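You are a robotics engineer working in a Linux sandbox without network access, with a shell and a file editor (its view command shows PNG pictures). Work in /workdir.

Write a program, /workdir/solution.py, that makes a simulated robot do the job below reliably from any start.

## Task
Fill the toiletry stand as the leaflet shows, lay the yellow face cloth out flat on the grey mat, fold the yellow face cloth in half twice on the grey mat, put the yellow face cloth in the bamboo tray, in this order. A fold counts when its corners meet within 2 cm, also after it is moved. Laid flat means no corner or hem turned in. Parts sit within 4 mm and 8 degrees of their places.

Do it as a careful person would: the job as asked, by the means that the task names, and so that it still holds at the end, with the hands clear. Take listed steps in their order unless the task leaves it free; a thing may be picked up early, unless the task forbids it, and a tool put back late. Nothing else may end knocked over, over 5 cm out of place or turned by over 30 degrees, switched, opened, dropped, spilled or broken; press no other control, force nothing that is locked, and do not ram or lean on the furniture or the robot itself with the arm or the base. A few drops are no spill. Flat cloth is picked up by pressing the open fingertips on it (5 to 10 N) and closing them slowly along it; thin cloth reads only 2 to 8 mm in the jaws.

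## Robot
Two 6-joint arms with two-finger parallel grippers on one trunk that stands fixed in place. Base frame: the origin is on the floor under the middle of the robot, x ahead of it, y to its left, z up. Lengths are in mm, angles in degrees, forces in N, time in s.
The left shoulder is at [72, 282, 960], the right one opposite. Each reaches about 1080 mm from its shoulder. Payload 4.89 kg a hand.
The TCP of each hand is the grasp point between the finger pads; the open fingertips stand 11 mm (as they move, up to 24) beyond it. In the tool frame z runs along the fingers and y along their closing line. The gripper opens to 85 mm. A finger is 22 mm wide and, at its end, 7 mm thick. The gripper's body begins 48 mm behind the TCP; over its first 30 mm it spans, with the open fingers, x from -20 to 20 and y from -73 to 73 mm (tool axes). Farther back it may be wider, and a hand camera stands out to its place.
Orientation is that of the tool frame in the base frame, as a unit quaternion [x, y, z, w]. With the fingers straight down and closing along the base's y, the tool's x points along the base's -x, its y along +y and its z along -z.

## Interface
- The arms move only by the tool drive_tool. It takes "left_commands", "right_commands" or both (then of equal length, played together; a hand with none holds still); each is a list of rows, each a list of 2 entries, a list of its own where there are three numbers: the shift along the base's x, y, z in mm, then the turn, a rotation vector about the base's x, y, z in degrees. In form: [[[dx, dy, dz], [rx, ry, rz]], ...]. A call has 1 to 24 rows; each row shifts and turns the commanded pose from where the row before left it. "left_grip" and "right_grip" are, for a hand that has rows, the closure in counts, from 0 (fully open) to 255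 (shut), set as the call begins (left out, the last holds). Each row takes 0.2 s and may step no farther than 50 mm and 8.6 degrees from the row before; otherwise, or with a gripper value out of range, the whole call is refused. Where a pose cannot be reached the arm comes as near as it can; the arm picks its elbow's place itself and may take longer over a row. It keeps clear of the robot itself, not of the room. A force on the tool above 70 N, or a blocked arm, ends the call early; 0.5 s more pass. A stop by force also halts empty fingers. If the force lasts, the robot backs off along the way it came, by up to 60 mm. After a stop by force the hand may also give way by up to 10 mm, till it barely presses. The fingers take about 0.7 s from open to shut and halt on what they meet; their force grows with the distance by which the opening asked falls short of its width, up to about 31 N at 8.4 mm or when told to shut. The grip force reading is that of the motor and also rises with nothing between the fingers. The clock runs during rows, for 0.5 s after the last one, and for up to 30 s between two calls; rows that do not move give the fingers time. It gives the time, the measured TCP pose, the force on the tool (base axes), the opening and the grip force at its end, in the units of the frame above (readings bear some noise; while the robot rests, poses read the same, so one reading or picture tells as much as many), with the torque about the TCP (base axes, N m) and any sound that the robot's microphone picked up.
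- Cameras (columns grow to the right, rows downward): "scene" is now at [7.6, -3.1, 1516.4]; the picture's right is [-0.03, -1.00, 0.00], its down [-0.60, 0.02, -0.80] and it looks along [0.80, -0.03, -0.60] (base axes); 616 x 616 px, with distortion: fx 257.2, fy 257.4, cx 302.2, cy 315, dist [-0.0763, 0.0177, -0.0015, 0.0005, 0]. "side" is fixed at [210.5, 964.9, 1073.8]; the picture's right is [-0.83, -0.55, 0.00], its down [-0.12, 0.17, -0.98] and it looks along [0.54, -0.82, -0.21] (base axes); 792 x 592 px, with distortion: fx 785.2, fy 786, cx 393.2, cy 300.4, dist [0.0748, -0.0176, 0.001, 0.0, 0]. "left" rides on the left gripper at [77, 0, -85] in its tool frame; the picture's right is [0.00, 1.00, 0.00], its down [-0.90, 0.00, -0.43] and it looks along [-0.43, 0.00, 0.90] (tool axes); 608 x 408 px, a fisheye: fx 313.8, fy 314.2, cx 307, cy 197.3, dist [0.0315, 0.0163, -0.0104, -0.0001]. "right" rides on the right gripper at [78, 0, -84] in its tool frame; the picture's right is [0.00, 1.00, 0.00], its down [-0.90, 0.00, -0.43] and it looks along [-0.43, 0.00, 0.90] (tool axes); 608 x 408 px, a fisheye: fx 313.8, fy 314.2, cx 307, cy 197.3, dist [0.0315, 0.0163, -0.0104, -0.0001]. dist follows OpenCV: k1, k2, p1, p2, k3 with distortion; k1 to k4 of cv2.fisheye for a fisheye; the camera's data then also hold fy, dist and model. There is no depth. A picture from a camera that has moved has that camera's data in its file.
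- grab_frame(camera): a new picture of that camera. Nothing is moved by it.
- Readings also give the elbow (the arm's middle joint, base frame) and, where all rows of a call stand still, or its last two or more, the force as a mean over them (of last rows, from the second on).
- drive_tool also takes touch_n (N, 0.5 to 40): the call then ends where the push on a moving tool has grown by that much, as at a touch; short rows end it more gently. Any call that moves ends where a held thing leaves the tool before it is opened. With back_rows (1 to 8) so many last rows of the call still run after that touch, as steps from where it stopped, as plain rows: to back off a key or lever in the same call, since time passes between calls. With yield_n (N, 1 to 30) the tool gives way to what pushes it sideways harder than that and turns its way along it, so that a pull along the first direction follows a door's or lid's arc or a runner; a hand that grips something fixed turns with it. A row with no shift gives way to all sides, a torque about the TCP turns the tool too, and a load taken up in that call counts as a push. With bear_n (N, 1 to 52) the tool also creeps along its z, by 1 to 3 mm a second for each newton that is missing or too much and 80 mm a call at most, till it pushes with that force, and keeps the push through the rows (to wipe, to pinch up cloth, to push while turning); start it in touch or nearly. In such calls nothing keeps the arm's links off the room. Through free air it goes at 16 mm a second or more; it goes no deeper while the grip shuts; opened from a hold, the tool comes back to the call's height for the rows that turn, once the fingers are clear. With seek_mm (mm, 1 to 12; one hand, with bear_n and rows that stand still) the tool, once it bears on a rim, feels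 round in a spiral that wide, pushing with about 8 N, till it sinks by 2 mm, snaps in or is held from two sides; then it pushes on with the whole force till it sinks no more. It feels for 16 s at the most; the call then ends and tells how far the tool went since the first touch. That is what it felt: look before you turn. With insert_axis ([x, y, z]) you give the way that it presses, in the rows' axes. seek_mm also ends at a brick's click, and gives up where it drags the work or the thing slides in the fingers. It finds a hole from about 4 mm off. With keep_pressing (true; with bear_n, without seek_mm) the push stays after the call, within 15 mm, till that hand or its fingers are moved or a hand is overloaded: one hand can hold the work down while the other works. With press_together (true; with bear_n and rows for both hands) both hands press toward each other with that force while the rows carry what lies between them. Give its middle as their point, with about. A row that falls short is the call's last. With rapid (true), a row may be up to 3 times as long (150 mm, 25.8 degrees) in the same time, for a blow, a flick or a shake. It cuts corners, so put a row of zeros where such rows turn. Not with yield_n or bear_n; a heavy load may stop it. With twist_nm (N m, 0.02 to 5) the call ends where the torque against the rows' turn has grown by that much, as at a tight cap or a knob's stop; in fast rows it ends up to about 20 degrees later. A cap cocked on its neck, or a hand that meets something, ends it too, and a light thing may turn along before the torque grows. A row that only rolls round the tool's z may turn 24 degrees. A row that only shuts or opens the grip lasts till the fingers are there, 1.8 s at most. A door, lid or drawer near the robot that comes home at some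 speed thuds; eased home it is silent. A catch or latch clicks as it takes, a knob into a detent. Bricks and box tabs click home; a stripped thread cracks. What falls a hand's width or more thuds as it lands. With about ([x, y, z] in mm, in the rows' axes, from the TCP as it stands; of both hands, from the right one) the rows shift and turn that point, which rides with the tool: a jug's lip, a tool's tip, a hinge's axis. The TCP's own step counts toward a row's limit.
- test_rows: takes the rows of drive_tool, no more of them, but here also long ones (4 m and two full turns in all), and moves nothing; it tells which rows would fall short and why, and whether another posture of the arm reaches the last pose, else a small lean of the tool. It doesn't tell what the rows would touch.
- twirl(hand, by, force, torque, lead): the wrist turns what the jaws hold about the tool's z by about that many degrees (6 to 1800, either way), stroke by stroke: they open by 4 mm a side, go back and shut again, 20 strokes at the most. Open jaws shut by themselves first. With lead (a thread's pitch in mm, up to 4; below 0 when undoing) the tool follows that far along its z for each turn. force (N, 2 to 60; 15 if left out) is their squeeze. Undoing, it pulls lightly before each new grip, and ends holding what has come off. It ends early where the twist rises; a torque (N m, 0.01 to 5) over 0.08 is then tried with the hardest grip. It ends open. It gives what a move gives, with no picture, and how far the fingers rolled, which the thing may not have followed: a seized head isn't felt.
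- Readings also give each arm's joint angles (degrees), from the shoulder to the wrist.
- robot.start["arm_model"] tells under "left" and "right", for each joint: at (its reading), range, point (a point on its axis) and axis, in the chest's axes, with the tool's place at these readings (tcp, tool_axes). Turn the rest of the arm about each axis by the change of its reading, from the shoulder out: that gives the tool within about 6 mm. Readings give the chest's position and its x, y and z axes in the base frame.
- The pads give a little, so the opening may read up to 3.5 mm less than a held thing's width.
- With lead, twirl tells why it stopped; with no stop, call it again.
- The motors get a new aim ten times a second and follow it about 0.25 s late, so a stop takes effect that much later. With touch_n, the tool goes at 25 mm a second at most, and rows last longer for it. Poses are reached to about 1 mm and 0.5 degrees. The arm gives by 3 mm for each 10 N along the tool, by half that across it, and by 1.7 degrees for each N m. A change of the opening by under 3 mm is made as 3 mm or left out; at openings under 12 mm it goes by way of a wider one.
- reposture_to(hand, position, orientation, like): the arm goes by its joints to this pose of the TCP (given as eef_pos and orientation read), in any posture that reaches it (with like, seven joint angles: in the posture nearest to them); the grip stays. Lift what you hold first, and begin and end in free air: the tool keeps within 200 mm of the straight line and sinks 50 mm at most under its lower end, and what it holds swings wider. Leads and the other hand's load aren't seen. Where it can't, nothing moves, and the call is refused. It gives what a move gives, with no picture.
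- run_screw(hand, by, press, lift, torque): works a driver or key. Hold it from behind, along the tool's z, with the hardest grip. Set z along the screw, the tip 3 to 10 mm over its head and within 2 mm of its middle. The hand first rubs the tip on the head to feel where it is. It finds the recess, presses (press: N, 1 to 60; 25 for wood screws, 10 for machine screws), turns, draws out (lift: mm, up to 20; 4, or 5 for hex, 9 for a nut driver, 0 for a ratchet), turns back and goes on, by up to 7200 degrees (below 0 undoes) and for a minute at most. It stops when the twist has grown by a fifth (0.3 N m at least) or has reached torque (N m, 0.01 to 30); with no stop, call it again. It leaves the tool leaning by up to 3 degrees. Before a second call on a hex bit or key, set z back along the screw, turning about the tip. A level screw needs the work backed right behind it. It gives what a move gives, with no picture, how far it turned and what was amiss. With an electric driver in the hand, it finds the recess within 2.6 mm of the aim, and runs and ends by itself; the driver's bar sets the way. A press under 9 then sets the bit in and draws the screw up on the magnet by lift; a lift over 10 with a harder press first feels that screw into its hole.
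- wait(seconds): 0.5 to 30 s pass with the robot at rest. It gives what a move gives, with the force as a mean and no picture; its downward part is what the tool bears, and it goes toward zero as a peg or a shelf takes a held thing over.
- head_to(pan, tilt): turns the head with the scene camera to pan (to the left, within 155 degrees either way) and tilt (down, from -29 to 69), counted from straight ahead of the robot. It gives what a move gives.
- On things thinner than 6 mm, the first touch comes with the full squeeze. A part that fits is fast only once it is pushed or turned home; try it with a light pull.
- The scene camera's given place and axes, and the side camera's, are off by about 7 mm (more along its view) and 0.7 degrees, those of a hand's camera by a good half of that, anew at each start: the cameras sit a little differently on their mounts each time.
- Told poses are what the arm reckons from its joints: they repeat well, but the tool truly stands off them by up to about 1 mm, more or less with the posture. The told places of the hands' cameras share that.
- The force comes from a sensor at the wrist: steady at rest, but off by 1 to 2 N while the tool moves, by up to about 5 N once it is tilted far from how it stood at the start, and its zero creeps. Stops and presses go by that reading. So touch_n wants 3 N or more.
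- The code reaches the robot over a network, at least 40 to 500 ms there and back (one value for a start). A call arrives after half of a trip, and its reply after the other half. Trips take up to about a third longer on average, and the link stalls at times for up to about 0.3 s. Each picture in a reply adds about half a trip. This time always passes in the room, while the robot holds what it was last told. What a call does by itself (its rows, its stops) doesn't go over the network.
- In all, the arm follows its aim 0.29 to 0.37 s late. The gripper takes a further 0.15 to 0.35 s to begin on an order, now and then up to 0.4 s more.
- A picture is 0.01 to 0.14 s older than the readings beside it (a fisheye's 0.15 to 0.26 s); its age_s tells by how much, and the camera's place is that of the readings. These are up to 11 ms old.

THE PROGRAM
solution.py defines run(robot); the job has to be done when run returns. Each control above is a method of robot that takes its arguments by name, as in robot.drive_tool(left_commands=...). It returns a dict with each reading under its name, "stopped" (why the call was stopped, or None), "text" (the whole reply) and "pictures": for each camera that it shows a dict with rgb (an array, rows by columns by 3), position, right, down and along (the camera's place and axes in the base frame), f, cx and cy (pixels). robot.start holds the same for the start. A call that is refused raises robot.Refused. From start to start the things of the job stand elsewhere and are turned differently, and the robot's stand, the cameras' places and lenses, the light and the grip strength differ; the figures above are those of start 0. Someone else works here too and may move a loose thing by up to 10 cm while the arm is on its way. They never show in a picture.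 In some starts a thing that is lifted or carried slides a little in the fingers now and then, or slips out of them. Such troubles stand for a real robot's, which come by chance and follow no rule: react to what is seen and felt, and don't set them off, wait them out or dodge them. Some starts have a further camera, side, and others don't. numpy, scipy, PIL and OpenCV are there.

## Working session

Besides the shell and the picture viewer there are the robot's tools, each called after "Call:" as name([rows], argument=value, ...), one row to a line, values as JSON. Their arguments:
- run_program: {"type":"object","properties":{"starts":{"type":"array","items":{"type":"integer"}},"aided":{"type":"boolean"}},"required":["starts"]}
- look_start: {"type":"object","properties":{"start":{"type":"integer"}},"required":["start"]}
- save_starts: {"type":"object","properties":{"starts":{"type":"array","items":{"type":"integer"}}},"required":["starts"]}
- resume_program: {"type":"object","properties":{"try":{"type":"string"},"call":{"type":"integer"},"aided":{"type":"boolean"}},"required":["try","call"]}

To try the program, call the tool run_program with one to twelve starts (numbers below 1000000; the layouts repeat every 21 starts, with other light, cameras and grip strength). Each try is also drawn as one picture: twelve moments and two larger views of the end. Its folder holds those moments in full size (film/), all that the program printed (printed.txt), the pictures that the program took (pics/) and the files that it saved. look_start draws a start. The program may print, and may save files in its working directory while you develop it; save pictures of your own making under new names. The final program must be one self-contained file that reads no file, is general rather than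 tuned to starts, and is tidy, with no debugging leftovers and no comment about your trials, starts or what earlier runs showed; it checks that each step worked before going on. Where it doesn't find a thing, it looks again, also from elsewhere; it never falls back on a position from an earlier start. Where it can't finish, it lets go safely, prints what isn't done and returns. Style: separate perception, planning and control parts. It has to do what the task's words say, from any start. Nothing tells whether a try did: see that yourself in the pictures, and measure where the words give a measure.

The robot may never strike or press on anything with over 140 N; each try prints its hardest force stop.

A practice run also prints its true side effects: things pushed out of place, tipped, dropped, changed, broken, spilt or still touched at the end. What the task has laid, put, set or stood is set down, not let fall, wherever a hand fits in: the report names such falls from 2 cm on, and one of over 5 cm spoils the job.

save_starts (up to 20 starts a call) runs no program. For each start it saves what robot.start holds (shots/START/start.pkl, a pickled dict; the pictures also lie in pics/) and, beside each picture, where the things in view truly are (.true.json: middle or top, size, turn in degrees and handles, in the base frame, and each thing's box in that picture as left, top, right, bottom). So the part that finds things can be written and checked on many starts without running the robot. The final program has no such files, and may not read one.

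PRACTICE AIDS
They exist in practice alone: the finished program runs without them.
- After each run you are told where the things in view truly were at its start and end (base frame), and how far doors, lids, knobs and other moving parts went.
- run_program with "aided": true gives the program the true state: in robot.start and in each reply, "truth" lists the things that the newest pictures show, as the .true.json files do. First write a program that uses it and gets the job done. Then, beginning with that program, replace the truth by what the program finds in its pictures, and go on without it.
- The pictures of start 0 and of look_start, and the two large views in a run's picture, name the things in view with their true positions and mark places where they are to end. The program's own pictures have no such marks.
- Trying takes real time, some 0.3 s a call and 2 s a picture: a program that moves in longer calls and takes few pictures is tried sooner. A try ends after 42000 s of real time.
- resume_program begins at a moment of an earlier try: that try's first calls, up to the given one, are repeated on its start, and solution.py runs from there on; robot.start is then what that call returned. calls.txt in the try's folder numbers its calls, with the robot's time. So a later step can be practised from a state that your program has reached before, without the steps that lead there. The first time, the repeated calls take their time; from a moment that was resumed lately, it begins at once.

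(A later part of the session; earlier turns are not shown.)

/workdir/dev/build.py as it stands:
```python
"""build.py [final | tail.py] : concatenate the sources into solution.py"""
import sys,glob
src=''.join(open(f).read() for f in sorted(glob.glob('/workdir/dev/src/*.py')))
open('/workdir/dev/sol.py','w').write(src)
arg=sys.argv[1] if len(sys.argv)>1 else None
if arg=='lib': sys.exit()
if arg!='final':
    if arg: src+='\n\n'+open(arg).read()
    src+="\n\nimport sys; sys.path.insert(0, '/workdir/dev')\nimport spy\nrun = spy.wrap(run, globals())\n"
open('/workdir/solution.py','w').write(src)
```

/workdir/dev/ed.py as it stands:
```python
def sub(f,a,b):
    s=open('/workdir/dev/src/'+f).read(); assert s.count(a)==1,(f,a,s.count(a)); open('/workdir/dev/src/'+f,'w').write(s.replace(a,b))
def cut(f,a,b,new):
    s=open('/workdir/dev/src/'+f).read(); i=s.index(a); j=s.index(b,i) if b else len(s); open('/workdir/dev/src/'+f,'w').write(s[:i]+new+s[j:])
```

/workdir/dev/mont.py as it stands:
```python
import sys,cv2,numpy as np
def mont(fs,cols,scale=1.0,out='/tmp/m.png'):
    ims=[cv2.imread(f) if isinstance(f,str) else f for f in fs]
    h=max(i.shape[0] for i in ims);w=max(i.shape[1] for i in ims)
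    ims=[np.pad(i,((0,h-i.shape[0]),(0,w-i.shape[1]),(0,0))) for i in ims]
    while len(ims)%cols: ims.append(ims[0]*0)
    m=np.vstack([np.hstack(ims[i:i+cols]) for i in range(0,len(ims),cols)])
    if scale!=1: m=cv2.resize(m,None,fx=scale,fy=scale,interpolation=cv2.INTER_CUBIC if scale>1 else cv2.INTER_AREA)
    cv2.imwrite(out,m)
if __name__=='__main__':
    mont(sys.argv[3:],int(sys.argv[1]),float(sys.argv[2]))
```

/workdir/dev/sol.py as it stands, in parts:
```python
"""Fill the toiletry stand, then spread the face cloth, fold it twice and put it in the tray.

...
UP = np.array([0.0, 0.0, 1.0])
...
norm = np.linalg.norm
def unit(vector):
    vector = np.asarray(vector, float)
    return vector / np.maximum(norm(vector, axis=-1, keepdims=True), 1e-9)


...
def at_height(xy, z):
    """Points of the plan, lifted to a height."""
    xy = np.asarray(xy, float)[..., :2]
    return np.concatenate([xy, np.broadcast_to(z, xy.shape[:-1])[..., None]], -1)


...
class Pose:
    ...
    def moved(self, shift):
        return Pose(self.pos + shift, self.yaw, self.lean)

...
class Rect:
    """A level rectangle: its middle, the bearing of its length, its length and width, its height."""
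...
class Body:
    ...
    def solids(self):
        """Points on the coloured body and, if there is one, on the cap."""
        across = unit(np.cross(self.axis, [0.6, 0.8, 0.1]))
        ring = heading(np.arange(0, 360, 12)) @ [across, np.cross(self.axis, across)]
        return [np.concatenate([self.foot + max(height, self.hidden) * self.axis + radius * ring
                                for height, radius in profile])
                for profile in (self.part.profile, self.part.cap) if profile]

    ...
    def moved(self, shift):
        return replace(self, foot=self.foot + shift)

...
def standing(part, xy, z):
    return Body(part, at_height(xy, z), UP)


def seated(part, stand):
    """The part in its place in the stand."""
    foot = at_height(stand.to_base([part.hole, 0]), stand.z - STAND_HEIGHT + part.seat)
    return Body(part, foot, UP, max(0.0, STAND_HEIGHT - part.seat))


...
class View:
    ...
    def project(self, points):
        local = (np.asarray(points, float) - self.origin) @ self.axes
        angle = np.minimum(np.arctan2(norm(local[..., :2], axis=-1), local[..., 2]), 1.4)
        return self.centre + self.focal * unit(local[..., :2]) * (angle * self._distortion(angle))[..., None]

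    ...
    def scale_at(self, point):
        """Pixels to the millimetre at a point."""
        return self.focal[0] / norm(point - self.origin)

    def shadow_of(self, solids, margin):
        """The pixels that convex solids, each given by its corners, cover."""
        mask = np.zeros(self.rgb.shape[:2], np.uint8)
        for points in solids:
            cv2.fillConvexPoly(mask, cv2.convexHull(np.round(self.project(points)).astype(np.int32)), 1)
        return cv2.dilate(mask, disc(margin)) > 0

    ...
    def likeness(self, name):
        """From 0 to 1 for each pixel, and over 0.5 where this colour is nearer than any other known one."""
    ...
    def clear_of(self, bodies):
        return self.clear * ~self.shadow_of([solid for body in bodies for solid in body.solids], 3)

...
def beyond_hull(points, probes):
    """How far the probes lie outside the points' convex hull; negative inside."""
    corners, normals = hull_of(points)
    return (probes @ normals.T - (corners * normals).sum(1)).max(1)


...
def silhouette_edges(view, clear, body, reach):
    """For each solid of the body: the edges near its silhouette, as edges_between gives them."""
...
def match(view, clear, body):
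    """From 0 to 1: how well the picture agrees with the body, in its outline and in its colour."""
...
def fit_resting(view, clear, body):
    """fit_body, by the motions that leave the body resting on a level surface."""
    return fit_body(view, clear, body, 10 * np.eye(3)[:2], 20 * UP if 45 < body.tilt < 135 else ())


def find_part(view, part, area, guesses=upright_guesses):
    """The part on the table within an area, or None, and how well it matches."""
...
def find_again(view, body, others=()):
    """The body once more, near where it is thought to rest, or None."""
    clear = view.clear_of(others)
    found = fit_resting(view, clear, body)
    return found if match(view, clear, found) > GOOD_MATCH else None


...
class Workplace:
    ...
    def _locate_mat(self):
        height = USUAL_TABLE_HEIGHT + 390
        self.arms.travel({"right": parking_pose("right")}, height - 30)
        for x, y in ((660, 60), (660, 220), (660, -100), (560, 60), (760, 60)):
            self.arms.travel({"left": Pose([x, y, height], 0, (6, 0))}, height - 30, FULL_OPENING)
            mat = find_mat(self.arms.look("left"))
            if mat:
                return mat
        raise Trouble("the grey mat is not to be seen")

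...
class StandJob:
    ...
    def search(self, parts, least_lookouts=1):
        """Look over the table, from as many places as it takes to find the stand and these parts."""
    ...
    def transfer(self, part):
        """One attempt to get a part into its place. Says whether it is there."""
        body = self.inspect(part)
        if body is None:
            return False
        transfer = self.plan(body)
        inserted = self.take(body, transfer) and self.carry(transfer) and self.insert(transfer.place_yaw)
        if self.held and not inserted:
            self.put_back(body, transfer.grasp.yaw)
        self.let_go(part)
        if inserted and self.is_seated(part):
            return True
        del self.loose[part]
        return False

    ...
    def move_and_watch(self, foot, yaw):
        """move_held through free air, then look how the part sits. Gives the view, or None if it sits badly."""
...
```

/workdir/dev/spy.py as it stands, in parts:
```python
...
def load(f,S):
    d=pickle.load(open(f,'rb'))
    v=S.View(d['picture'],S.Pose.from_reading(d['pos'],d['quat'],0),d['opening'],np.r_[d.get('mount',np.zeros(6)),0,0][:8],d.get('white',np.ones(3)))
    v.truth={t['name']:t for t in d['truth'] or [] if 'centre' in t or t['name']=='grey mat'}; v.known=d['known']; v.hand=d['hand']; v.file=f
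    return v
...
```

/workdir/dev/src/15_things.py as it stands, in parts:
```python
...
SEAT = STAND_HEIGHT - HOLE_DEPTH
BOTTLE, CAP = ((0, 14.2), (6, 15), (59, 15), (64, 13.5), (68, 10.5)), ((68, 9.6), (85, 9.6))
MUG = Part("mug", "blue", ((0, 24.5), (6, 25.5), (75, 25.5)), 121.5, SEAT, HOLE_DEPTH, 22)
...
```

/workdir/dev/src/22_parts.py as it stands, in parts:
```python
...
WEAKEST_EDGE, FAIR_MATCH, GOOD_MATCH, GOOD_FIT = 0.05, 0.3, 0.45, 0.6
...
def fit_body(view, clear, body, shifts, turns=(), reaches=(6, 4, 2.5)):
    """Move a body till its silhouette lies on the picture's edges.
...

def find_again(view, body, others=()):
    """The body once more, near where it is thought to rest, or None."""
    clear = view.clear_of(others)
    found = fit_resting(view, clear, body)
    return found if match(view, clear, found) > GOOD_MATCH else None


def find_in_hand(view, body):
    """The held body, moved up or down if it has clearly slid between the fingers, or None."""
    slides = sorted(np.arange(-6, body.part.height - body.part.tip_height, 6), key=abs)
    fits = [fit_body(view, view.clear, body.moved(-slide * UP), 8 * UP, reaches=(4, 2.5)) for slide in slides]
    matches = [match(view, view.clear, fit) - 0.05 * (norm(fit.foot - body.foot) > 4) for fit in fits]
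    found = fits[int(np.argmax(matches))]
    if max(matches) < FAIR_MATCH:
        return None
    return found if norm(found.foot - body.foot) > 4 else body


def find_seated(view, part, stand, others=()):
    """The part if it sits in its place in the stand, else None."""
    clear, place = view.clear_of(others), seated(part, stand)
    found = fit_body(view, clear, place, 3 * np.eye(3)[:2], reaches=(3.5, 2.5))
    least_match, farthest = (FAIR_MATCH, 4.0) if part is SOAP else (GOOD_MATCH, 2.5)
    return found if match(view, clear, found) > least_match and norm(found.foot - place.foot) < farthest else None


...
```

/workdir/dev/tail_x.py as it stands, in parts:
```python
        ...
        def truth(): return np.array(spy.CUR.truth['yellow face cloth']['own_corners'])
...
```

```bash
cd /workdir/dev; cat draw.py | head -30; cat > t1.py <<'E'
import sol as S,spy,cv2,numpy as np
from mont import mont
def show(v,bodies,crop=None):
    im=cv2.resize(cv2.cvtColor(v.picture['rgb'],cv2.COLOR_RGB2BGR),None,fx=2,fy=2)
    for b,c in bodies:
        for s in b.solids: cv2.polylines(im,[cv2.convexHull(np.round(v.project(s)*2+.5).astype(np.int32))],True,c,1)
    return im if crop is None else im[crop[0]:crop[1],crop[2]:crop[3]]
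if __name__=='__main__':
    ims=[]
    for f in ('v159_inspect','v161_take'):
        v=spy.load(f'/workdir/runs/048_start23/{f}.pkl',S); t=S.standing(S.LOTION,v.truth['lotion bottle']['centre'][:2],739.7); b=S.standing(S.LOTION,[860.4,406.5],739.7)
        print(S.match(v,v.clear,t),S.match(v,v.clear,b),S.fit_resting(v,v.clear,t).foot)
        ims.append(show(v,[(t,(0,255,0)),(b,(0,0,255))],(100,816,300,900)))
    mont(ims,2,1)
E
python3 t1.py; grep -A3 '^\[159\]' ../runs/048_start23/log.txt | cut -c1-200
```

```text
import cv2,numpy as np,sol as S
def pic(v,bodies=(),polys=(),txt=None,clear=False):
    im=cv2.cvtColor(v.picture['rgb'],cv2.COLOR_RGB2BGR).copy()
    if clear: im[v.clear<.5]//=2
    for k,b in enumerate(bodies):
        if b is None: continue
        for s in b.solids: cv2.polylines(im,[(cv2.convexHull(v.project(s).astype(np.float32))*16).astype(np.int32)],True,[(0,0,255),(0,255,0),(255,0,255)][k%3],1,cv2.LINE_AA,4)
    for p in polys: cv2.polylines(im,[(v.project(p)*16).astype(np.int32)],True,(255,255,0),1,cv2.LINE_AA,4)
    cv2.putText(im,txt or v.file.split('_start')[-1][:-4],(5,18),0,.55,(0,0,255),2)
    return im
0.425 0.41975308641975306 [854.2 405.5 739.7]
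0.5365853658536586 0.5542168674698795 [854.5 405.3 739.7]
[159] look left inspect
   > plan_transfer Transfer(Pose([853.7 405.4 785.9] y14 l[4. 1.]), 56, -27.09)
[160] take t=263 L[853.2 405.3 846.2] y14 l[4 1] F[ 0 -1  0] w56.0 g0
[161] look left take
```

View /tmp/m.png

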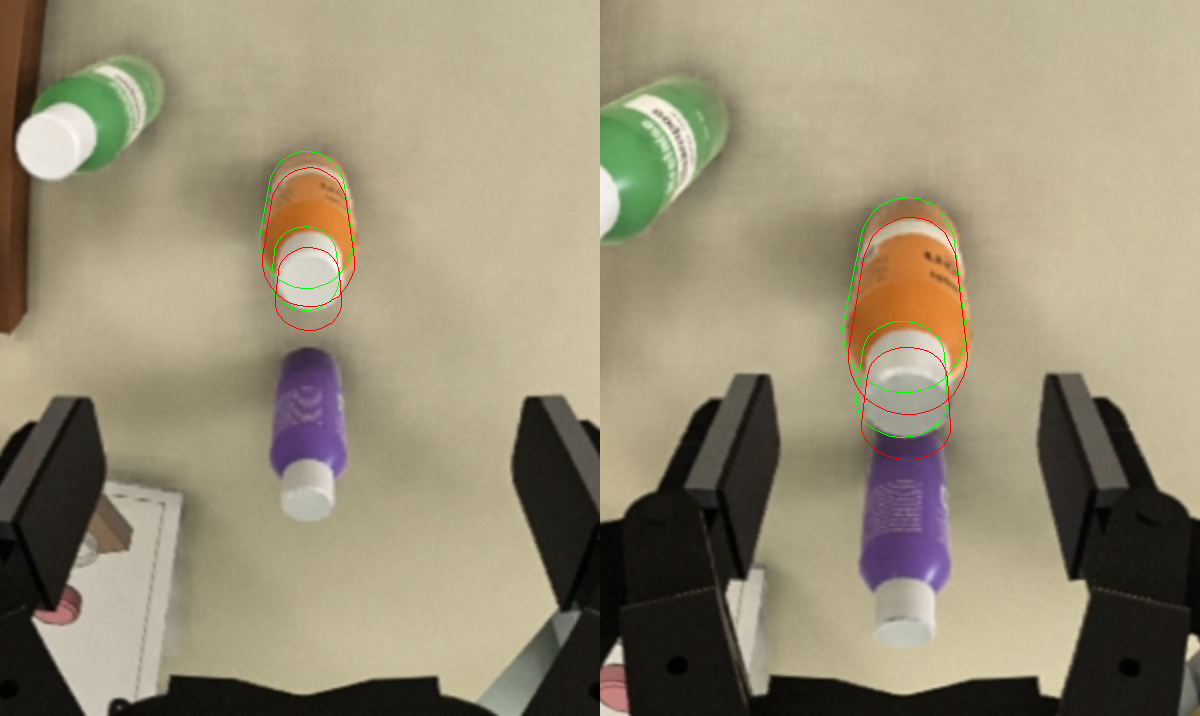

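```bash
cd /workdir/dev; cat > t2.py <<'E'
import sol as S,spy,cv2,numpy as np,glob
from t1 import show
from mont import mont
N={S.MUG:'tooth mug',S.LOTION:'lotion bottle',S.SHOWER_GEL:'shower gel bottle',S.SHAMPOO:'shampoo bottle',S.DISH:'footed soap dish',S.SOAP:'round guest soap'}
ims=[]
for run in ('048_start21','048_start35'):
  seen=set()
  for f in sorted(glob.glob(f'/workdir/runs/{run}/v*move_and_watch.pkl')):
    v=spy.load(f,S)
    for p in (S.LOTION,S.SHOWER_GEL,S.SHAMPOO):
        t=v.truth.get(N[p])
        if t and np.linalg.norm(np.array(t['centre'])-v.hand_pose.pos)<30 and p not in seen:
            seen.add(p); b=S.standing(p,t['centre'][:2],t['foot_top_z'][0]); ims.append(show(v,[(b,(0,255,0))],(330,816,400,830)))
mont(ims,3,1.1)
E
python3 t2.py
```

```text
(no output)
```

View /tmp/m.png

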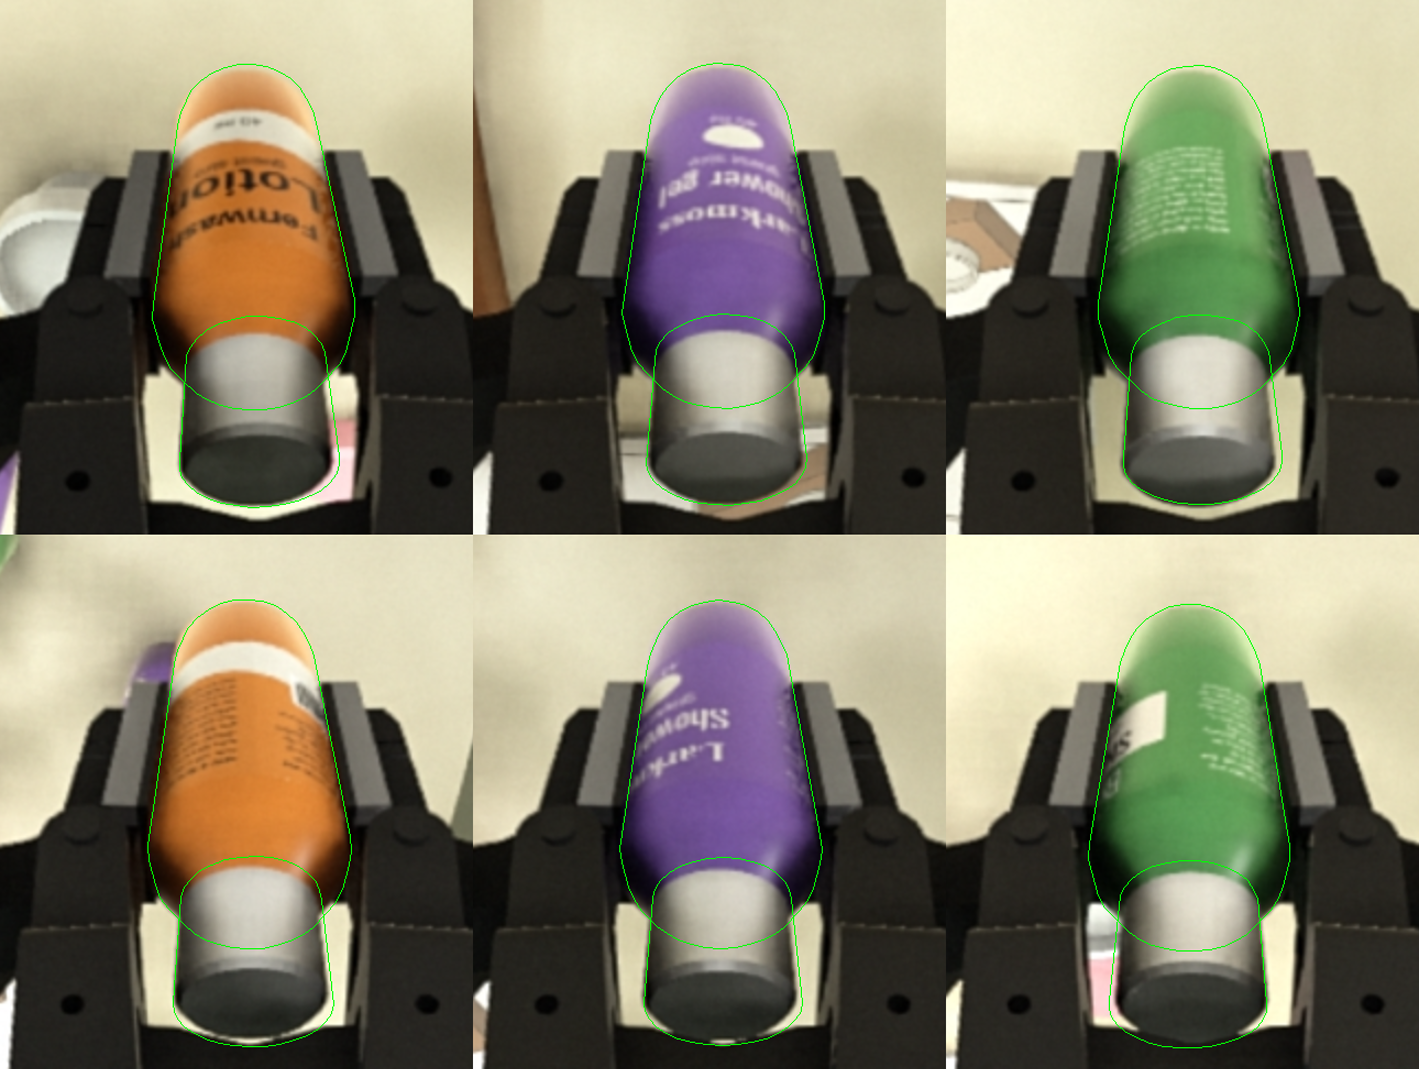

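```bash
cd /workdir/dev; cat > bench.py <<'E'
import sol as S,spy,numpy as np,glob,pickle,os
from dataclasses import replace
NAMES={'mug':'tooth mug','lotion bottle':'lotion bottle','shower gel bottle':'shower gel bottle','shampoo bottle':'shampoo bottle','soap dish':'footed soap dish','soap':'round guest soap'}
def cases(kind,runs=('022','048'),parts=None):
    for r in runs:
        for f in sorted(glob.glob(f'/workdir/runs/{r}_*/v*_{kind}.pkl')):
            v=spy.load(f,S); best=None
            B={p:S.standing(p,v.truth[NAMES[p.name]]['centre'][:2],v.truth[NAMES[p.name]]['foot_top_z'][0]) for p in S.LEAFLET_ORDER if NAMES[p.name] in v.truth and v.truth[NAMES[p.name]]['tilt']<3}
            if not B: continue
            p=min(B,key=lambda p:np.linalg.norm(B[p].foot[:2]-v.hand_pose.pos[:2])-(5 if p is S.SOAP else 0))
            if np.linalg.norm(B[p].foot[:2]-v.hand_pose.pos[:2])>15 or (parts and p not in parts): continue
            yield v,B[p],[b for q,b in B.items() if q is not p]
E
cat > t3.py <<'E'
from bench import *
from scipy.optimize import least_squares
BOT=(S.LOTION,S.SHOWER_GEL,S.SHAMPOO)
C=list(cases('take',parts=BOT))+list(cases('inspect',parts=BOT))+list(cases('move_and_watch',parts=BOT))[::4]
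print(len(C))
def model(p,x): return replace(p,profile=((0,x[0]),(x[1],15),(x[2],15),(x[3],13.5),(x[4],9.5)),cap=((x[5],x[6]),(x[8]-1.5,x[6]),(x[8],x[7])))
x0=np.array([14.2,6,59,64,70,70.5,9.2,8.5,85.]); x=x0.copy(); off=np.zeros((len(C),2))
for reach in (2.5,2,2):
    E=[]
    for (v,b,o),d in zip(C,off):
        m=replace(b,part=model(b.part,x)).moved([*d,0]); E.append([p[s>0.05] for p,s in S.silhouette_edges(v,v.clear_of(o),m,reach)])
    def res1(i,x,d):
        v,b,o=C[i]; m=replace(b,part=model(b.part,x)).moved([*d,0])
        return np.concatenate([S.beyond_hull(v.project(s),p)/v.scale_at(m.middle) for s,p in zip(m.solids,E[i])]+[d*2])
    for it in range(2):
        off=np.array([least_squares(lambda d:res1(i,x,d),off[i],loss='cauchy',f_scale=.5).x for i in range(len(C))])
        r=least_squares(lambda x:np.concatenate([res1(i,x,off[i]) for i in range(len(C))]+[(x-x0)*1]),x,loss='cauchy',f_scale=.5,max_nfev=8); x=r.x
    print(x,r.cost,off.mean(0),off.std(0))
E
time python3 t3.py
```

```text
126
[13.9  3.4 58.7 63.8 68.1 69.8  9.7  9.4 84.2] 680.1482575355674 [ 0.3 -0. ] [0.8 0.7]
[13.9  3.  59.  63.4 69.6 69.8  9.7  9.4 84.2] 582.3325514154667 [ 0.3 -0.1] [0.9 0.9]
[14.   2.8 58.9 63.2 69.7 69.7  9.7  9.4 84.1] 572.0476113426159 [ 0.4 -0.1] [0.9 0.9]
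real	0m19.741s
user	0m22.327s
sys	0m1.115s
```

```bash
cd /workdir/dev; cat > t4.py <<'E'
from bench import *
import sys,time
def evaluate(tag):
    for kind in ('take','inspect'):
        R={}
        for v,b,o in CASES[kind]:
            cl=v.clear_of(o)
            if kind=='take':
                d=S.unit(b.foot[:2]-v.origin[:2])
                for k in (-6,0,6):
                    f=S.find_again(v,b.moved([*(k*d),0]),o); R.setdefault(b.part.name,[]).append((np.linalg.norm(f.foot-b.foot) if f else 99,S.match(v,cl,f) if f else 1,v.file[14:]))
            else:
                f,q=S.find_part(v,b.part,S.Rect(b.foot[:2],0.,np.array([270.,270]),740.)); R.setdefault(b.part.name,[]).append((np.linalg.norm(f.foot-b.foot) if f else 99,q if f else 1,v.file[14:]))
        for n,r in R.items():
            e=np.array([x[0] for x in r]); q=np.array([x[1] for x in r])
            print(tag,kind,n[:8],len(e),'med %.1f'%np.median(e),'>3:',((e>3)&(e<99)).sum(),'none',(e==99).sum(),'q %.2f %.2f'%(q.min(),np.median(q)),[x[2][:17] for x in r if x[0]>3][:2])
CASES={k:list(cases(k)) for k in ('take','inspect')}
if __name__=='__main__': evaluate('')
E
python3 t4.py; python3 - <<'E'
from ed import *
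sub('15_things.py','BOTTLE, CAP = ((0, 14.2), (6, 15), (59, 15), (64, 13.5), (68, 10.5)), ((68, 9.6), (85, 9.6))','BOTTLE, CAP = ((0, 14), (3, 15), (59, 15), (63.3, 13.5), (69.7, 9.5)), ((69.7, 9.6), (84.3, 9.6))')
E
python3 build.py lib; echo; python3 t4.py | grep -v 'mug\|soap'
```

```text
 take mug 51 med 1.0 >3: 0 none 0 q 0.77 0.86 []
 take lotion b 48 med 1.3 >3: 1 none 4 q 0.46 0.73 ['022_start10/v057_', '022_start8/v057_t']
 take shower g 45 med 1.1 >3: 0 none 1 q 0.59 0.77 ['022_start8/v075_t']
 take shampoo  45 med 1.2 >3: 0 none 1 q 0.58 0.71 ['022_start8/v093_t']
 take soap dis 45 med 1.5 >3: 3 none 2 q 0.94 1.00 ['022_start10/v111_', '022_start7/v117_t']
 take soap 45 med 1.2 >3: 1 none 0 q 0.77 1.00 ['022_start7/v135_t']
 inspect mug 17 med 0.9 >3: 0 none 0 q 0.88 0.92 []
 inspect lotion b 16 med 1.0 >3: 0 none 0 q 0.57 0.62 []
 inspect shower g 15 med 0.8 >3: 0 none 0 q 0.75 0.81 []
 inspect shampoo  15 med 0.9 >3: 0 none 0 q 0.67 0.74 []
 inspect soap dis 15 med 1.5 >3: 1 none 0 q 0.97 1.00 ['022_start7/v115_i']
 inspect soap 16 med 1.0 >3: 1 none 0 q 0.77 1.00 ['022_start7/v133_i']

 take lotion b 48 med 1.0 >3: 3 none 3 q 0.46 0.78 ['022_start10/v057_', '022_start8/v057_t']
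 take shower g 45 med 0.9 >3: 1 none 1 q 0.51 0.84 ['022_start5/v075_t', '022_start8/v075_t']
 take shampoo  45 med 0.9 >3: 2 none 1 q 0.52 0.79 ['022_start8/v093_t', '048_start25/v093_']
 inspect lotion b 16 med 0.9 >3: 0 none 0 q 0.58 0.63 []
 inspect shower g 15 med 0.9 >3: 0 none 0 q 0.78 0.84 []
 inspect shampoo  15 med 0.8 >3: 1 none 0 q 0.67 0.71 ['022_start7/v097_i']
```

```bash
cd /workdir/dev; cat > t5.py <<'E'
from t4 import *
import t4
norm=np.linalg.norm
BOT=(S.LOTION,S.SHOWER_GEL,S.SHAMPOO)
def mk(reach,tol,cap):
  def match(view, clear, body):
    scale = view.scale_at(body.middle); sh=[]
    for solid,(pixels,steps) in zip(body.solids, S.silhouette_edges(view, clear, body, max(reach,3/scale))):
        good=(np.abs(S.beyond_hull(view.project(solid), pixels)) < max(1.3, tol * scale)) & (steps > S.WEAKEST_EDGE)
        sh.append((good.sum(),max(np.isfinite(steps).sum(), 0.4 * len(steps))))
    sh=np.array(sh); outline=(sh[:,0]/sh[:,1]).mean() if cap else sh[:,0].sum()/sh[:,1].sum()
    coloured = (view.likeness(body.part.colour) > 0.5) & (clear > 0.5)
    inside = view.shadow_of(body.solids[:1], 0) & ~view.shadow_of(body.solids[1:], 0) & (clear > 0.5)
    around = view.shadow_of(body.solids, int(8 * scale) + 2) & ~view.shadow_of(body.solids, int(1.5 * scale) + 1)
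    filled = (coloured & inside).sum() / max(inside.sum(), 1)
    spilt = (coloured & around).sum() / max(around.sum(), 1)
    capw=1
    if cap==2 and body.part.cap:
        c=view.shadow_of(body.solids[1:], 0)&(clear>.5); capw=1-2*(coloured&c).sum()/max(c.sum(),1)
    return float(outline * min(1.0, filled / 0.25) * (1 - spilt)*capw)
  return match
C=[c for c in CASES['take']+CASES['inspect'] if c[1].part in BOT]
F=[]
for v,b,o in C:
    cl=v.clear_of(o); d=S.unit(b.foot[:2]-v.origin[:2])
    fits=[S.fit_resting(v,cl,b.moved([*(k*d),0])) for k in (-9,-6,-3,0,3,6,9)]+[b.moved([*(k*d),0]) for k in (-8,-5,5,8)]; F.append((cl,fits,np.array([norm(f.foot-b.foot) for f in fits])))
for reach,tol,cap in ((3.5,1.3,0),(3.5,1.3,1),(2.2,1.3,0),(2.2,1.3,1),(2.2,1.,1),(2.2,1.,2),(2.8,1.,2)):
    m=mk(reach,tol,cap); G=[];W=[]
    for (v,b,o),(cl,fits,e) in zip(C,F):
        q=np.array([m(v,cl,f) for f in fits]); G.append(q[e<2.8].max() if (e<2.8).any() else np.nan); W.append(q[e>3.5].max())
    G=np.array(G);W=np.array(W); print(reach,tol,cap,'good',np.nanpercentile(G*100,[0,5,50]),'wrong',np.percentile(W*100,[50,95,100]),'margin',np.sort((G-W)*100)[:5],np.isnan(G).sum())
E
python3 t5.py
```

```text
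3.5 1.3 0 good [58.  61.9 79. ] wrong [47.2 59.3 63. ] margin [ 2.5  6.2  7.5 12.3 14.3] 1
3.5 1.3 1 good [65.3 68.2 82.3] wrong [42.8 54.8 58.2] margin [13.  18.7 18.8 22.7 24.6] 1
2.2 1.3 0 good [75.3 81.5 89. ] wrong [54.9 65.9 67.6] margin [ 9.5 18.1 18.3 20.4 20.7] 1
2.2 1.3 1 good [76.5 84.7 91. ] wrong [49.5 59.3 61.9] margin [19.4 24.6 26.2 28.2 29.6] 1
2.2 1.0 1 good [76.5 80.8 87.7] wrong [38.9 48.6 51.1] margin [28.  29.1 33.9 34.1 34.4] 1
2.2 1.0 2 good [75.5 80.4 85.9] wrong [38.8 48.6 51.1] margin [28.  28.7 33.4 33.9 34. ] 1
2.8 1.0 2 good [69.8 75.6 82.7] wrong [37.4 48.  51.8] margin [23.6 28.6 29.  29.6 30.5] 1
```

```bash
cd /workdir/dev; python3 - <<'E'
from ed import *
cut('22_parts.py','''    scale = view.scale_at(body.middle)
    errors, steps''','''    coloured = ''','''    scale, shares = view.scale_at(body.middle), []
    for solid, (pixels, steps) in zip(body.solids, silhouette_edges(view, clear, body, max(2.2, 3 / scale))):
        agreeing = (np.abs(beyond_hull(view.project(solid), pixels)) < max(1.3, scale)) & (steps > WEAKEST_EDGE)
        shares.append(agreeing.sum() / max(np.isfinite(steps).sum(), 0.4 * len(steps), 1))
''')
sub('22_parts.py','float(outline * min(','float(np.mean(shares) * min(')
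cut('22_parts.py','def find_again','def find_in_hand','''def find_again(view, body, others=()):
    """The body once more, near where it is thought to rest, or None."""
    clear, away = view.clear_of(others), at_height(unit(body.foot[:2] - view.origin[:2]), 0)
    fits = [fit_resting(view, clear, body.moved(shift * away)) for shift in (0, -5, 5)]
    found = max(fits, key=lambda fit: match(view, clear, fit))
    return found if match(view, clear, found) > GOOD_MATCH else None


''')
E
python3 build.py lib; python3 t4.py; cat > t6.py <<'E'
from bench import *
R={}
for v,b,o in cases('move_and_watch'):
    if b.foot[2]<765 or v.opening<15: continue
    def best(x):
        fits=[S.fit_body(v,v.clear,x.moved(-s*S.UP),8*S.UP,reaches=(4,2.5)) for s in np.arange(-18,19,6)]; return max(S.match(v,v.clear,f) for f in fits)
    d=np.r_[S.unit(b.foot[:2]-v.origin[:2]),0]
    r=R.setdefault(b.part.name,[])
    if len(r)<45: r.append((best(b),best(b.moved(7*d)),best(b.moved(-7*d))))
for n,r in R.items():
    r=np.array(r)*100; print(n,len(r),'true',np.percentile(r[:,0],[0,5,50]),'off',np.percentile(r[:,1:],[5,50,100]))
R={}
for v,b,o in cases('is_seated'):
    if b.foot[2]>780: continue
    t=v.truth['toiletry stand']; st=S.Rect(np.array(t['centre'][:2]),t['yaw']+90,S.STAND_SIZE,762.); p=S.seated(b.part,st); p=replace(p,foot=np.r_[b.foot[:2],p.foot[2]])
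    f=S.fit_body(v,v.clear,p,3*np.eye(3)[:2],reaches=(3.5,2.5)); R.setdefault(b.part.name,[]).append(S.match(v,v.clear,f))
for n,r in R.items(): print('seated',n,len(r),np.percentile(np.array(r)*100,[0,10,50]))
E
python3 t6.py
```

```text
 take mug 51 med 1.0 >3: 0 none 0 q 0.84 0.94 []
 take lotion b 48 med 1.0 >3: 0 none 0 q 0.80 0.87 []
 take shower g 45 med 0.9 >3: 0 none 0 q 0.77 0.93 []
 take shampoo  45 med 0.9 >3: 0 none 0 q 0.82 0.87 []
 take soap dis 45 med 1.5 >3: 3 none 0 q 0.86 1.00 ['022_start7/v117_t', '022_start7/v117_t']
 take soap 45 med 1.2 >3: 3 none 0 q 0.70 1.00 ['022_start7/v135_t', '022_start7/v135_t']
 inspect mug 17 med 0.9 >3: 0 none 0 q 0.88 0.92 []
 inspect lotion b 16 med 0.9 >3: 0 none 0 q 0.77 0.82 []
 inspect shower g 15 med 0.9 >3: 0 none 0 q 0.86 0.93 []
 inspect shampoo  15 med 0.8 >3: 1 none 0 q 0.78 0.88 ['022_start7/v097_i']
 inspect soap dis 15 med 1.5 >3: 1 none 0 q 0.95 1.00 ['022_start7/v115_i']
 inspect soap 16 med 1.0 >3: 0 none 0 q 0.70 1.00 []
mug 45 true [38.9 39.  62.4] off [29.7 44.2 62.5]
lotion bottle 45 true [37.9 43.3 65.8] off [36.9 49.  72.5]
shower gel bottle 45 true [31.7 41.  68.5] off [34.7 48.2 74.2]
shampoo bottle 43 true [32.  38.9 70. ] off [33.5 49.1 79.9]
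soap dish 42 true [43.9 46.6 76.3] off [35.5 47.6 68.5]
soap 45 true [48.4 62.6 84.5] off [37.9 46.5 62.8]
seated mug 15 [ 89.1  95.9 100. ]
seated lotion bottle 15 [64.9 66.6 71.9]
seated shower gel bottle 15 [39.8 43.  61. ]
seated shampoo bottle 14 [50.6 53.6 72.2]
seated soap dish 14 [37.5 40.9 59.4]
seated soap 14 [48.6 49.2 57.3]
```

```bash
cd /workdir/dev; python3 - <<'E'
from ed import *
cut('22_parts.py','def find_in_hand','def find_seated','''def find_in_hand(view, body):
    """The held body, at another place only if it clearly is not where it was thought to be; or None."""
    slides = sorted(np.arange(-6, body.part.height - body.part.tip_height, 6), key=abs)
    fits = [fit_body(view, view.clear, body.moved(-slide * UP), np.diag([0.5, 0.5, 8]), reaches=(4, 2.5))
            for slide in slides]
    matches = [match(view, view.clear, fit) - 0.05 * (norm(fit.foot - body.foot) > 4) for fit in fits]
    found = fits[int(np.argmax(matches))]
    if max(matches) < GOOD_MATCH:
        return None
    return found if norm(found.foot - body.foot) > 4 else body


''')
E
python3 build.py lib; cat > t6.py <<'E'
from bench import *
from t1 import show
from mont import mont
R={}; W=[]
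for v,b,o in list(cases('move_and_watch'))[::2]:
    if b.foot[2]<765 or v.opening<15: continue
    def best(x):
        fits=[S.fit_body(v,v.clear,x.moved(-s*S.UP),np.diag([.5,.5,8]),reaches=(4,2.5)) for s in np.arange(-18,19,6)]; f=max(fits,key=lambda f:S.match(v,v.clear,f)); return f,S.match(v,v.clear,f)
    f,q=best(b); R.setdefault(b.part.name,[]).append((q*100,*(f.foot-b.foot))); W.append((q,v,b,f))
for n,r in R.items():
    r=np.array(r); print(n,len(r),'q',np.percentile(r[:,0],[0,5,50]),'mean',r[:,1:].mean(0),'sd',r[:,1:].std(0),'max',np.abs(r[:,1:]).max(0))
ims=[show(v,[(b,(0,255,0)),(f,(0,0,255))],(250,816,350,880)) for q,v,b,f in sorted(W,key=lambda w:w[0])[:4]]
R={}; W=[]
for v,b,o in cases('is_seated'):
    if b.foot[2]>780: continue
    t=v.truth['toiletry stand']; st=S.Rect(np.array(t['centre'][:2]),t['yaw']+90,S.STAND_SIZE,762.); p=S.seated(b.part,st); p=replace(p,foot=np.r_[b.foot[:2],p.foot[2]])
    f=S.fit_body(v,v.clear,p,3*np.eye(3)[:2],reaches=(3.5,2.5)); q=S.match(v,v.clear,f); W.append((q,v,p,f))
ims+=[show(v,[(b,(0,255,0)),(f,(0,0,255))],(100,666,350,880)) for q,v,b,f in sorted(W,key=lambda w:w[0])[:4]]
mont(ims,4,.75)
E
python3 t6.py
```

```text
mug 41 q [66.4 74.1 85.5] mean [ 0.4  0.4 -2.2] sd [1.  1.1 1.1] max [2.6 2.4 4.4]
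lotion bottle 18 q [66.3 68.8 77.2] mean [-0.4  0.1  0.8] sd [0.8 1.1 1.8] max [1.8 2.1 4.6]
shower gel bottle 28 q [68.6 71.7 79.3] mean [0.1 0.  0.5] sd [1.  0.9 1.3] max [2.2 2.3 3.2]
shampoo bottle 16 q [68.2 68.6 81.8] mean [-0.1 -0.   0.5] sd [1.2 1.2 1.2] max [2.2 2.5 2.2]
soap dish 26 q [71.  80.6 93.6] mean [ 1.3 -0.2 -1. ] sd [1.5 0.8 3. ] max [4.6 2.1 6.7]
soap 24 q [92.1 92.3 97.5] mean [ 0.7 -0.  -0.6] sd [0.8 1.1 1.1] max [3.2 2.1 2.5]
```

View /tmp/m.png

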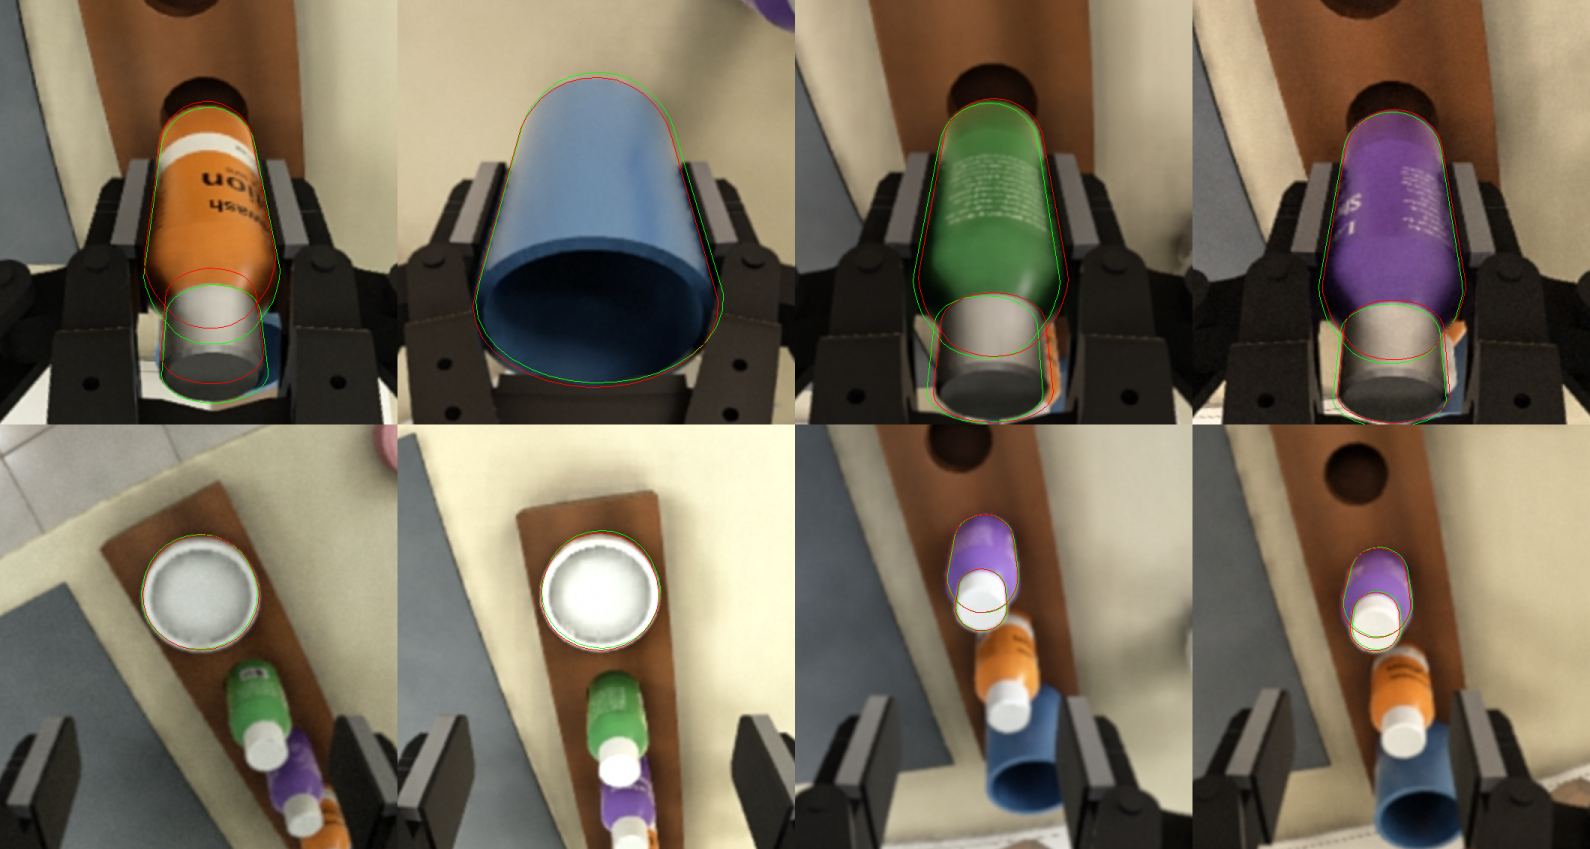

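```bash
cd /workdir/dev; python3 - <<'E'
from ed import *
sub('22_parts.py','max(2.2, 3 / scale)','max(2.2, 4 / scale)')
sub('22_parts.py','< max(1.3, scale))','< 1.2 + 0.5 * scale)')
E
python3 build.py lib; python3 t4.py | cut -c1-75; cat > t7.py <<'E'
from bench import *
R={}
for v,b,o in cases('is_seated'):
    if b.foot[2]>780: continue
    t=v.truth['toiletry stand']; st=S.Rect(np.array(t['centre'][:2]),t['yaw']+90,S.STAND_SIZE,762.); p=S.seated(b.part,st); p=replace(p,foot=np.r_[b.foot[:2],p.foot[2]])
    f=S.fit_body(v,v.clear,p,3*np.eye(3)[:2],reaches=(3.5,2.5)); 
    g=S.fit_body(v,v.clear,replace(p,foot=p.foot-[0,0,p.part.sinks]),8*np.eye(3)[:2])
    R.setdefault(b.part.name,[]).append((S.match(v,v.clear,f),S.match(v,v.clear,g)))
for n,r in R.items(): r=np.array(r)*100; print('seated',n,len(r),np.percentile(r[:,0],[0,10,50]),'wrong height',np.percentile(r[:,1],[50,100]))
R={}
for f in sorted(glob.glob('/workdir/runs/048*/v*search.pkl')+glob.glob('/workdir/runs/022*/v03*search.pkl')):
    v=spy.load(f,S); m=v.known['grey mat']['top']; area=S.Rect(np.array(m[:2])+[45,320],0.,np.array([540.,1000]),740.)
    if int(f.split('/v')[-1][:3])>40: continue
    for p in S.LEAFLET_ORDER:
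        b,q=S.find_part(v,p,area); t=v.known[NAMES[p.name]]['centre']
        R.setdefault(p.name,[]).append((q*100,np.linalg.norm(b.foot[:2]-t[:2]) if b else -1))
for n,r in R.items():
    r=np.array(r); g=(r[:,1]>=0)&(r[:,1]<6); print('search',n,len(r),'good',g.sum(),np.percentile(r[g,0],[0,10,50]),'wrong',r[r[:,1]>=6].round().tolist())
E
python3 t7.py
```

```text
 take mug 51 med 1.0 >3: 0 none 0 q 0.86 0.94 []
 take lotion b 48 med 1.0 >3: 0 none 0 q 0.81 0.88 []
 take shower g 45 med 0.9 >3: 0 none 0 q 0.77 0.94 []
 take shampoo  45 med 0.9 >3: 0 none 0 q 0.83 0.89 []
 take soap dis 45 med 1.5 >3: 3 none 0 q 0.96 1.00 ['022_start7/v117_t', '0
 take soap 45 med 1.2 >3: 1 none 0 q 0.77 1.00 ['022_start7/v135_t']
 inspect mug 17 med 0.9 >3: 0 none 0 q 0.91 0.94 []
 inspect lotion b 16 med 0.9 >3: 0 none 0 q 0.73 0.81 []
 inspect shower g 15 med 0.9 >3: 0 none 0 q 0.82 0.93 []
 inspect shampoo  15 med 0.8 >3: 1 none 0 q 0.82 0.85 ['022_start7/v097_i']
 inspect soap dis 15 med 1.5 >3: 1 none 0 q 0.97 1.00 ['022_start7/v115_i']
 inspect soap 16 med 1.0 >3: 1 none 0 q 0.81 1.00 ['022_start7/v133_i']
seated mug 15 [ 95.3 100.  100. ] wrong height [43.7 47.8]
seated lotion bottle 15 [65.6 69.9 80.1] wrong height [53.8 59.7]
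seated shower gel bottle 15 [48.6 54.7 76. ] wrong height [37.3 40.6]
seated shampoo bottle 14 [59.5 72.  89.3] wrong height [44.4 55.9]
seated soap dish 14 [51.4 52.  76.6] wrong height [48.9 53.3]
seated soap 14 [45.8 54.6 61.7] wrong height [43.9 56.3]
search mug 33 good 24 [45.3 45.8 52.3] wrong [[46.0, 15.0], [48.0, 8.0], [61.0, 14.0]]
search lotion bottle 33 good 29 [48.7 63.2 73.8] wrong []
search shower gel bottle 33 good 30 [52.5 62.1 75.6] wrong []
search shampoo bottle 33 good 31 [58.3 67.3 78.1] wrong [[60.0, 16.0]]
search soap dish 33 good 32 [64.  78.3 94.5] wrong []
search soap 33 good 32 [ 87.5  96.9 100. ] wrong []
```

```bash
cd /workdir/dev; cat > t8.py <<'E'
from bench import *
from t1 import show
from mont import mont
import cv2
def comp(view,clear,body,crop=110,z=2):
    scale=view.scale_at(body.middle); im=cv2.resize(cv2.cvtColor(view.picture['rgb'],cv2.COLOR_RGB2BGR),None,fx=4,fy=4,interpolation=cv2.INTER_CUBIC); sh=[]
    for solid,(px,st) in zip(body.solids,S.silhouette_edges(view,clear,body,max(2.2,4/scale))):
        ok=(np.abs(S.beyond_hull(view.project(solid),px))<1.2+.5*scale)&(st>S.WEAKEST_EDGE); sh.append(ok.sum()/max(np.isfinite(st).sum(),1))
        cv2.polylines(im,[cv2.convexHull(np.round(view.project(solid)*4+1.5).astype(np.int32))],True,(255,255,0),1)
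        for p,o in zip(px,ok): cv2.circle(im,tuple(np.round(p*4+1.5).astype(int)),2,(0,255,0) if o else (0,0,255),-1)
    c=np.round(view.project(body.middle)*4).astype(int); h=int(55*scale*4); im=cv2.copyMakeBorder(im,h,h,h,h,0)[c[1]:c[1]+2*h,c[0]:c[0]+2*h]; im=cv2.resize(im,(380,380))
    cv2.putText(im,'%.2f %s'%(S.match(view,clear,body),np.round(np.array(sh)*100)),(5,20),0,.7,(0,0,255),2); return im
ims=[]
for f in sorted(glob.glob('/workdir/runs/048*/v03[57]*search.pkl'))[:8:2]:
    v=spy.load(f,S); b=S.fit_resting(v,v.clear,S.standing(S.MUG,v.known['tooth mug']['centre'][:2],740)); ims.append(comp(v,v.clear,b))
W=[]
for v,b,o in cases('is_seated',parts=(S.DISH,S.SHOWER_GEL,S.SOAP)):
    if b.foot[2]>780: continue
    t=v.truth['toiletry stand']; st=S.Rect(np.array(t['centre'][:2]),t['yaw']+90,S.STAND_SIZE,762.); p=S.seated(b.part,st); p=replace(p,foot=np.r_[b.foot[:2],p.foot[2]])
    f=S.fit_body(v,v.clear,p,3*np.eye(3)[:2],reaches=(3.5,2.5)); W.append((S.match(v,v.clear,f),v,f))
W.sort(key=lambda w:w[0])
for part in (S.DISH,S.SHOWER_GEL): ims+=[comp(v,v.clear,f) for q,v,f in [w for w in W if w[2].part is part][:2]]
mont(ims,4,1)
E
python3 t8.py
```

```text
(no output)
```

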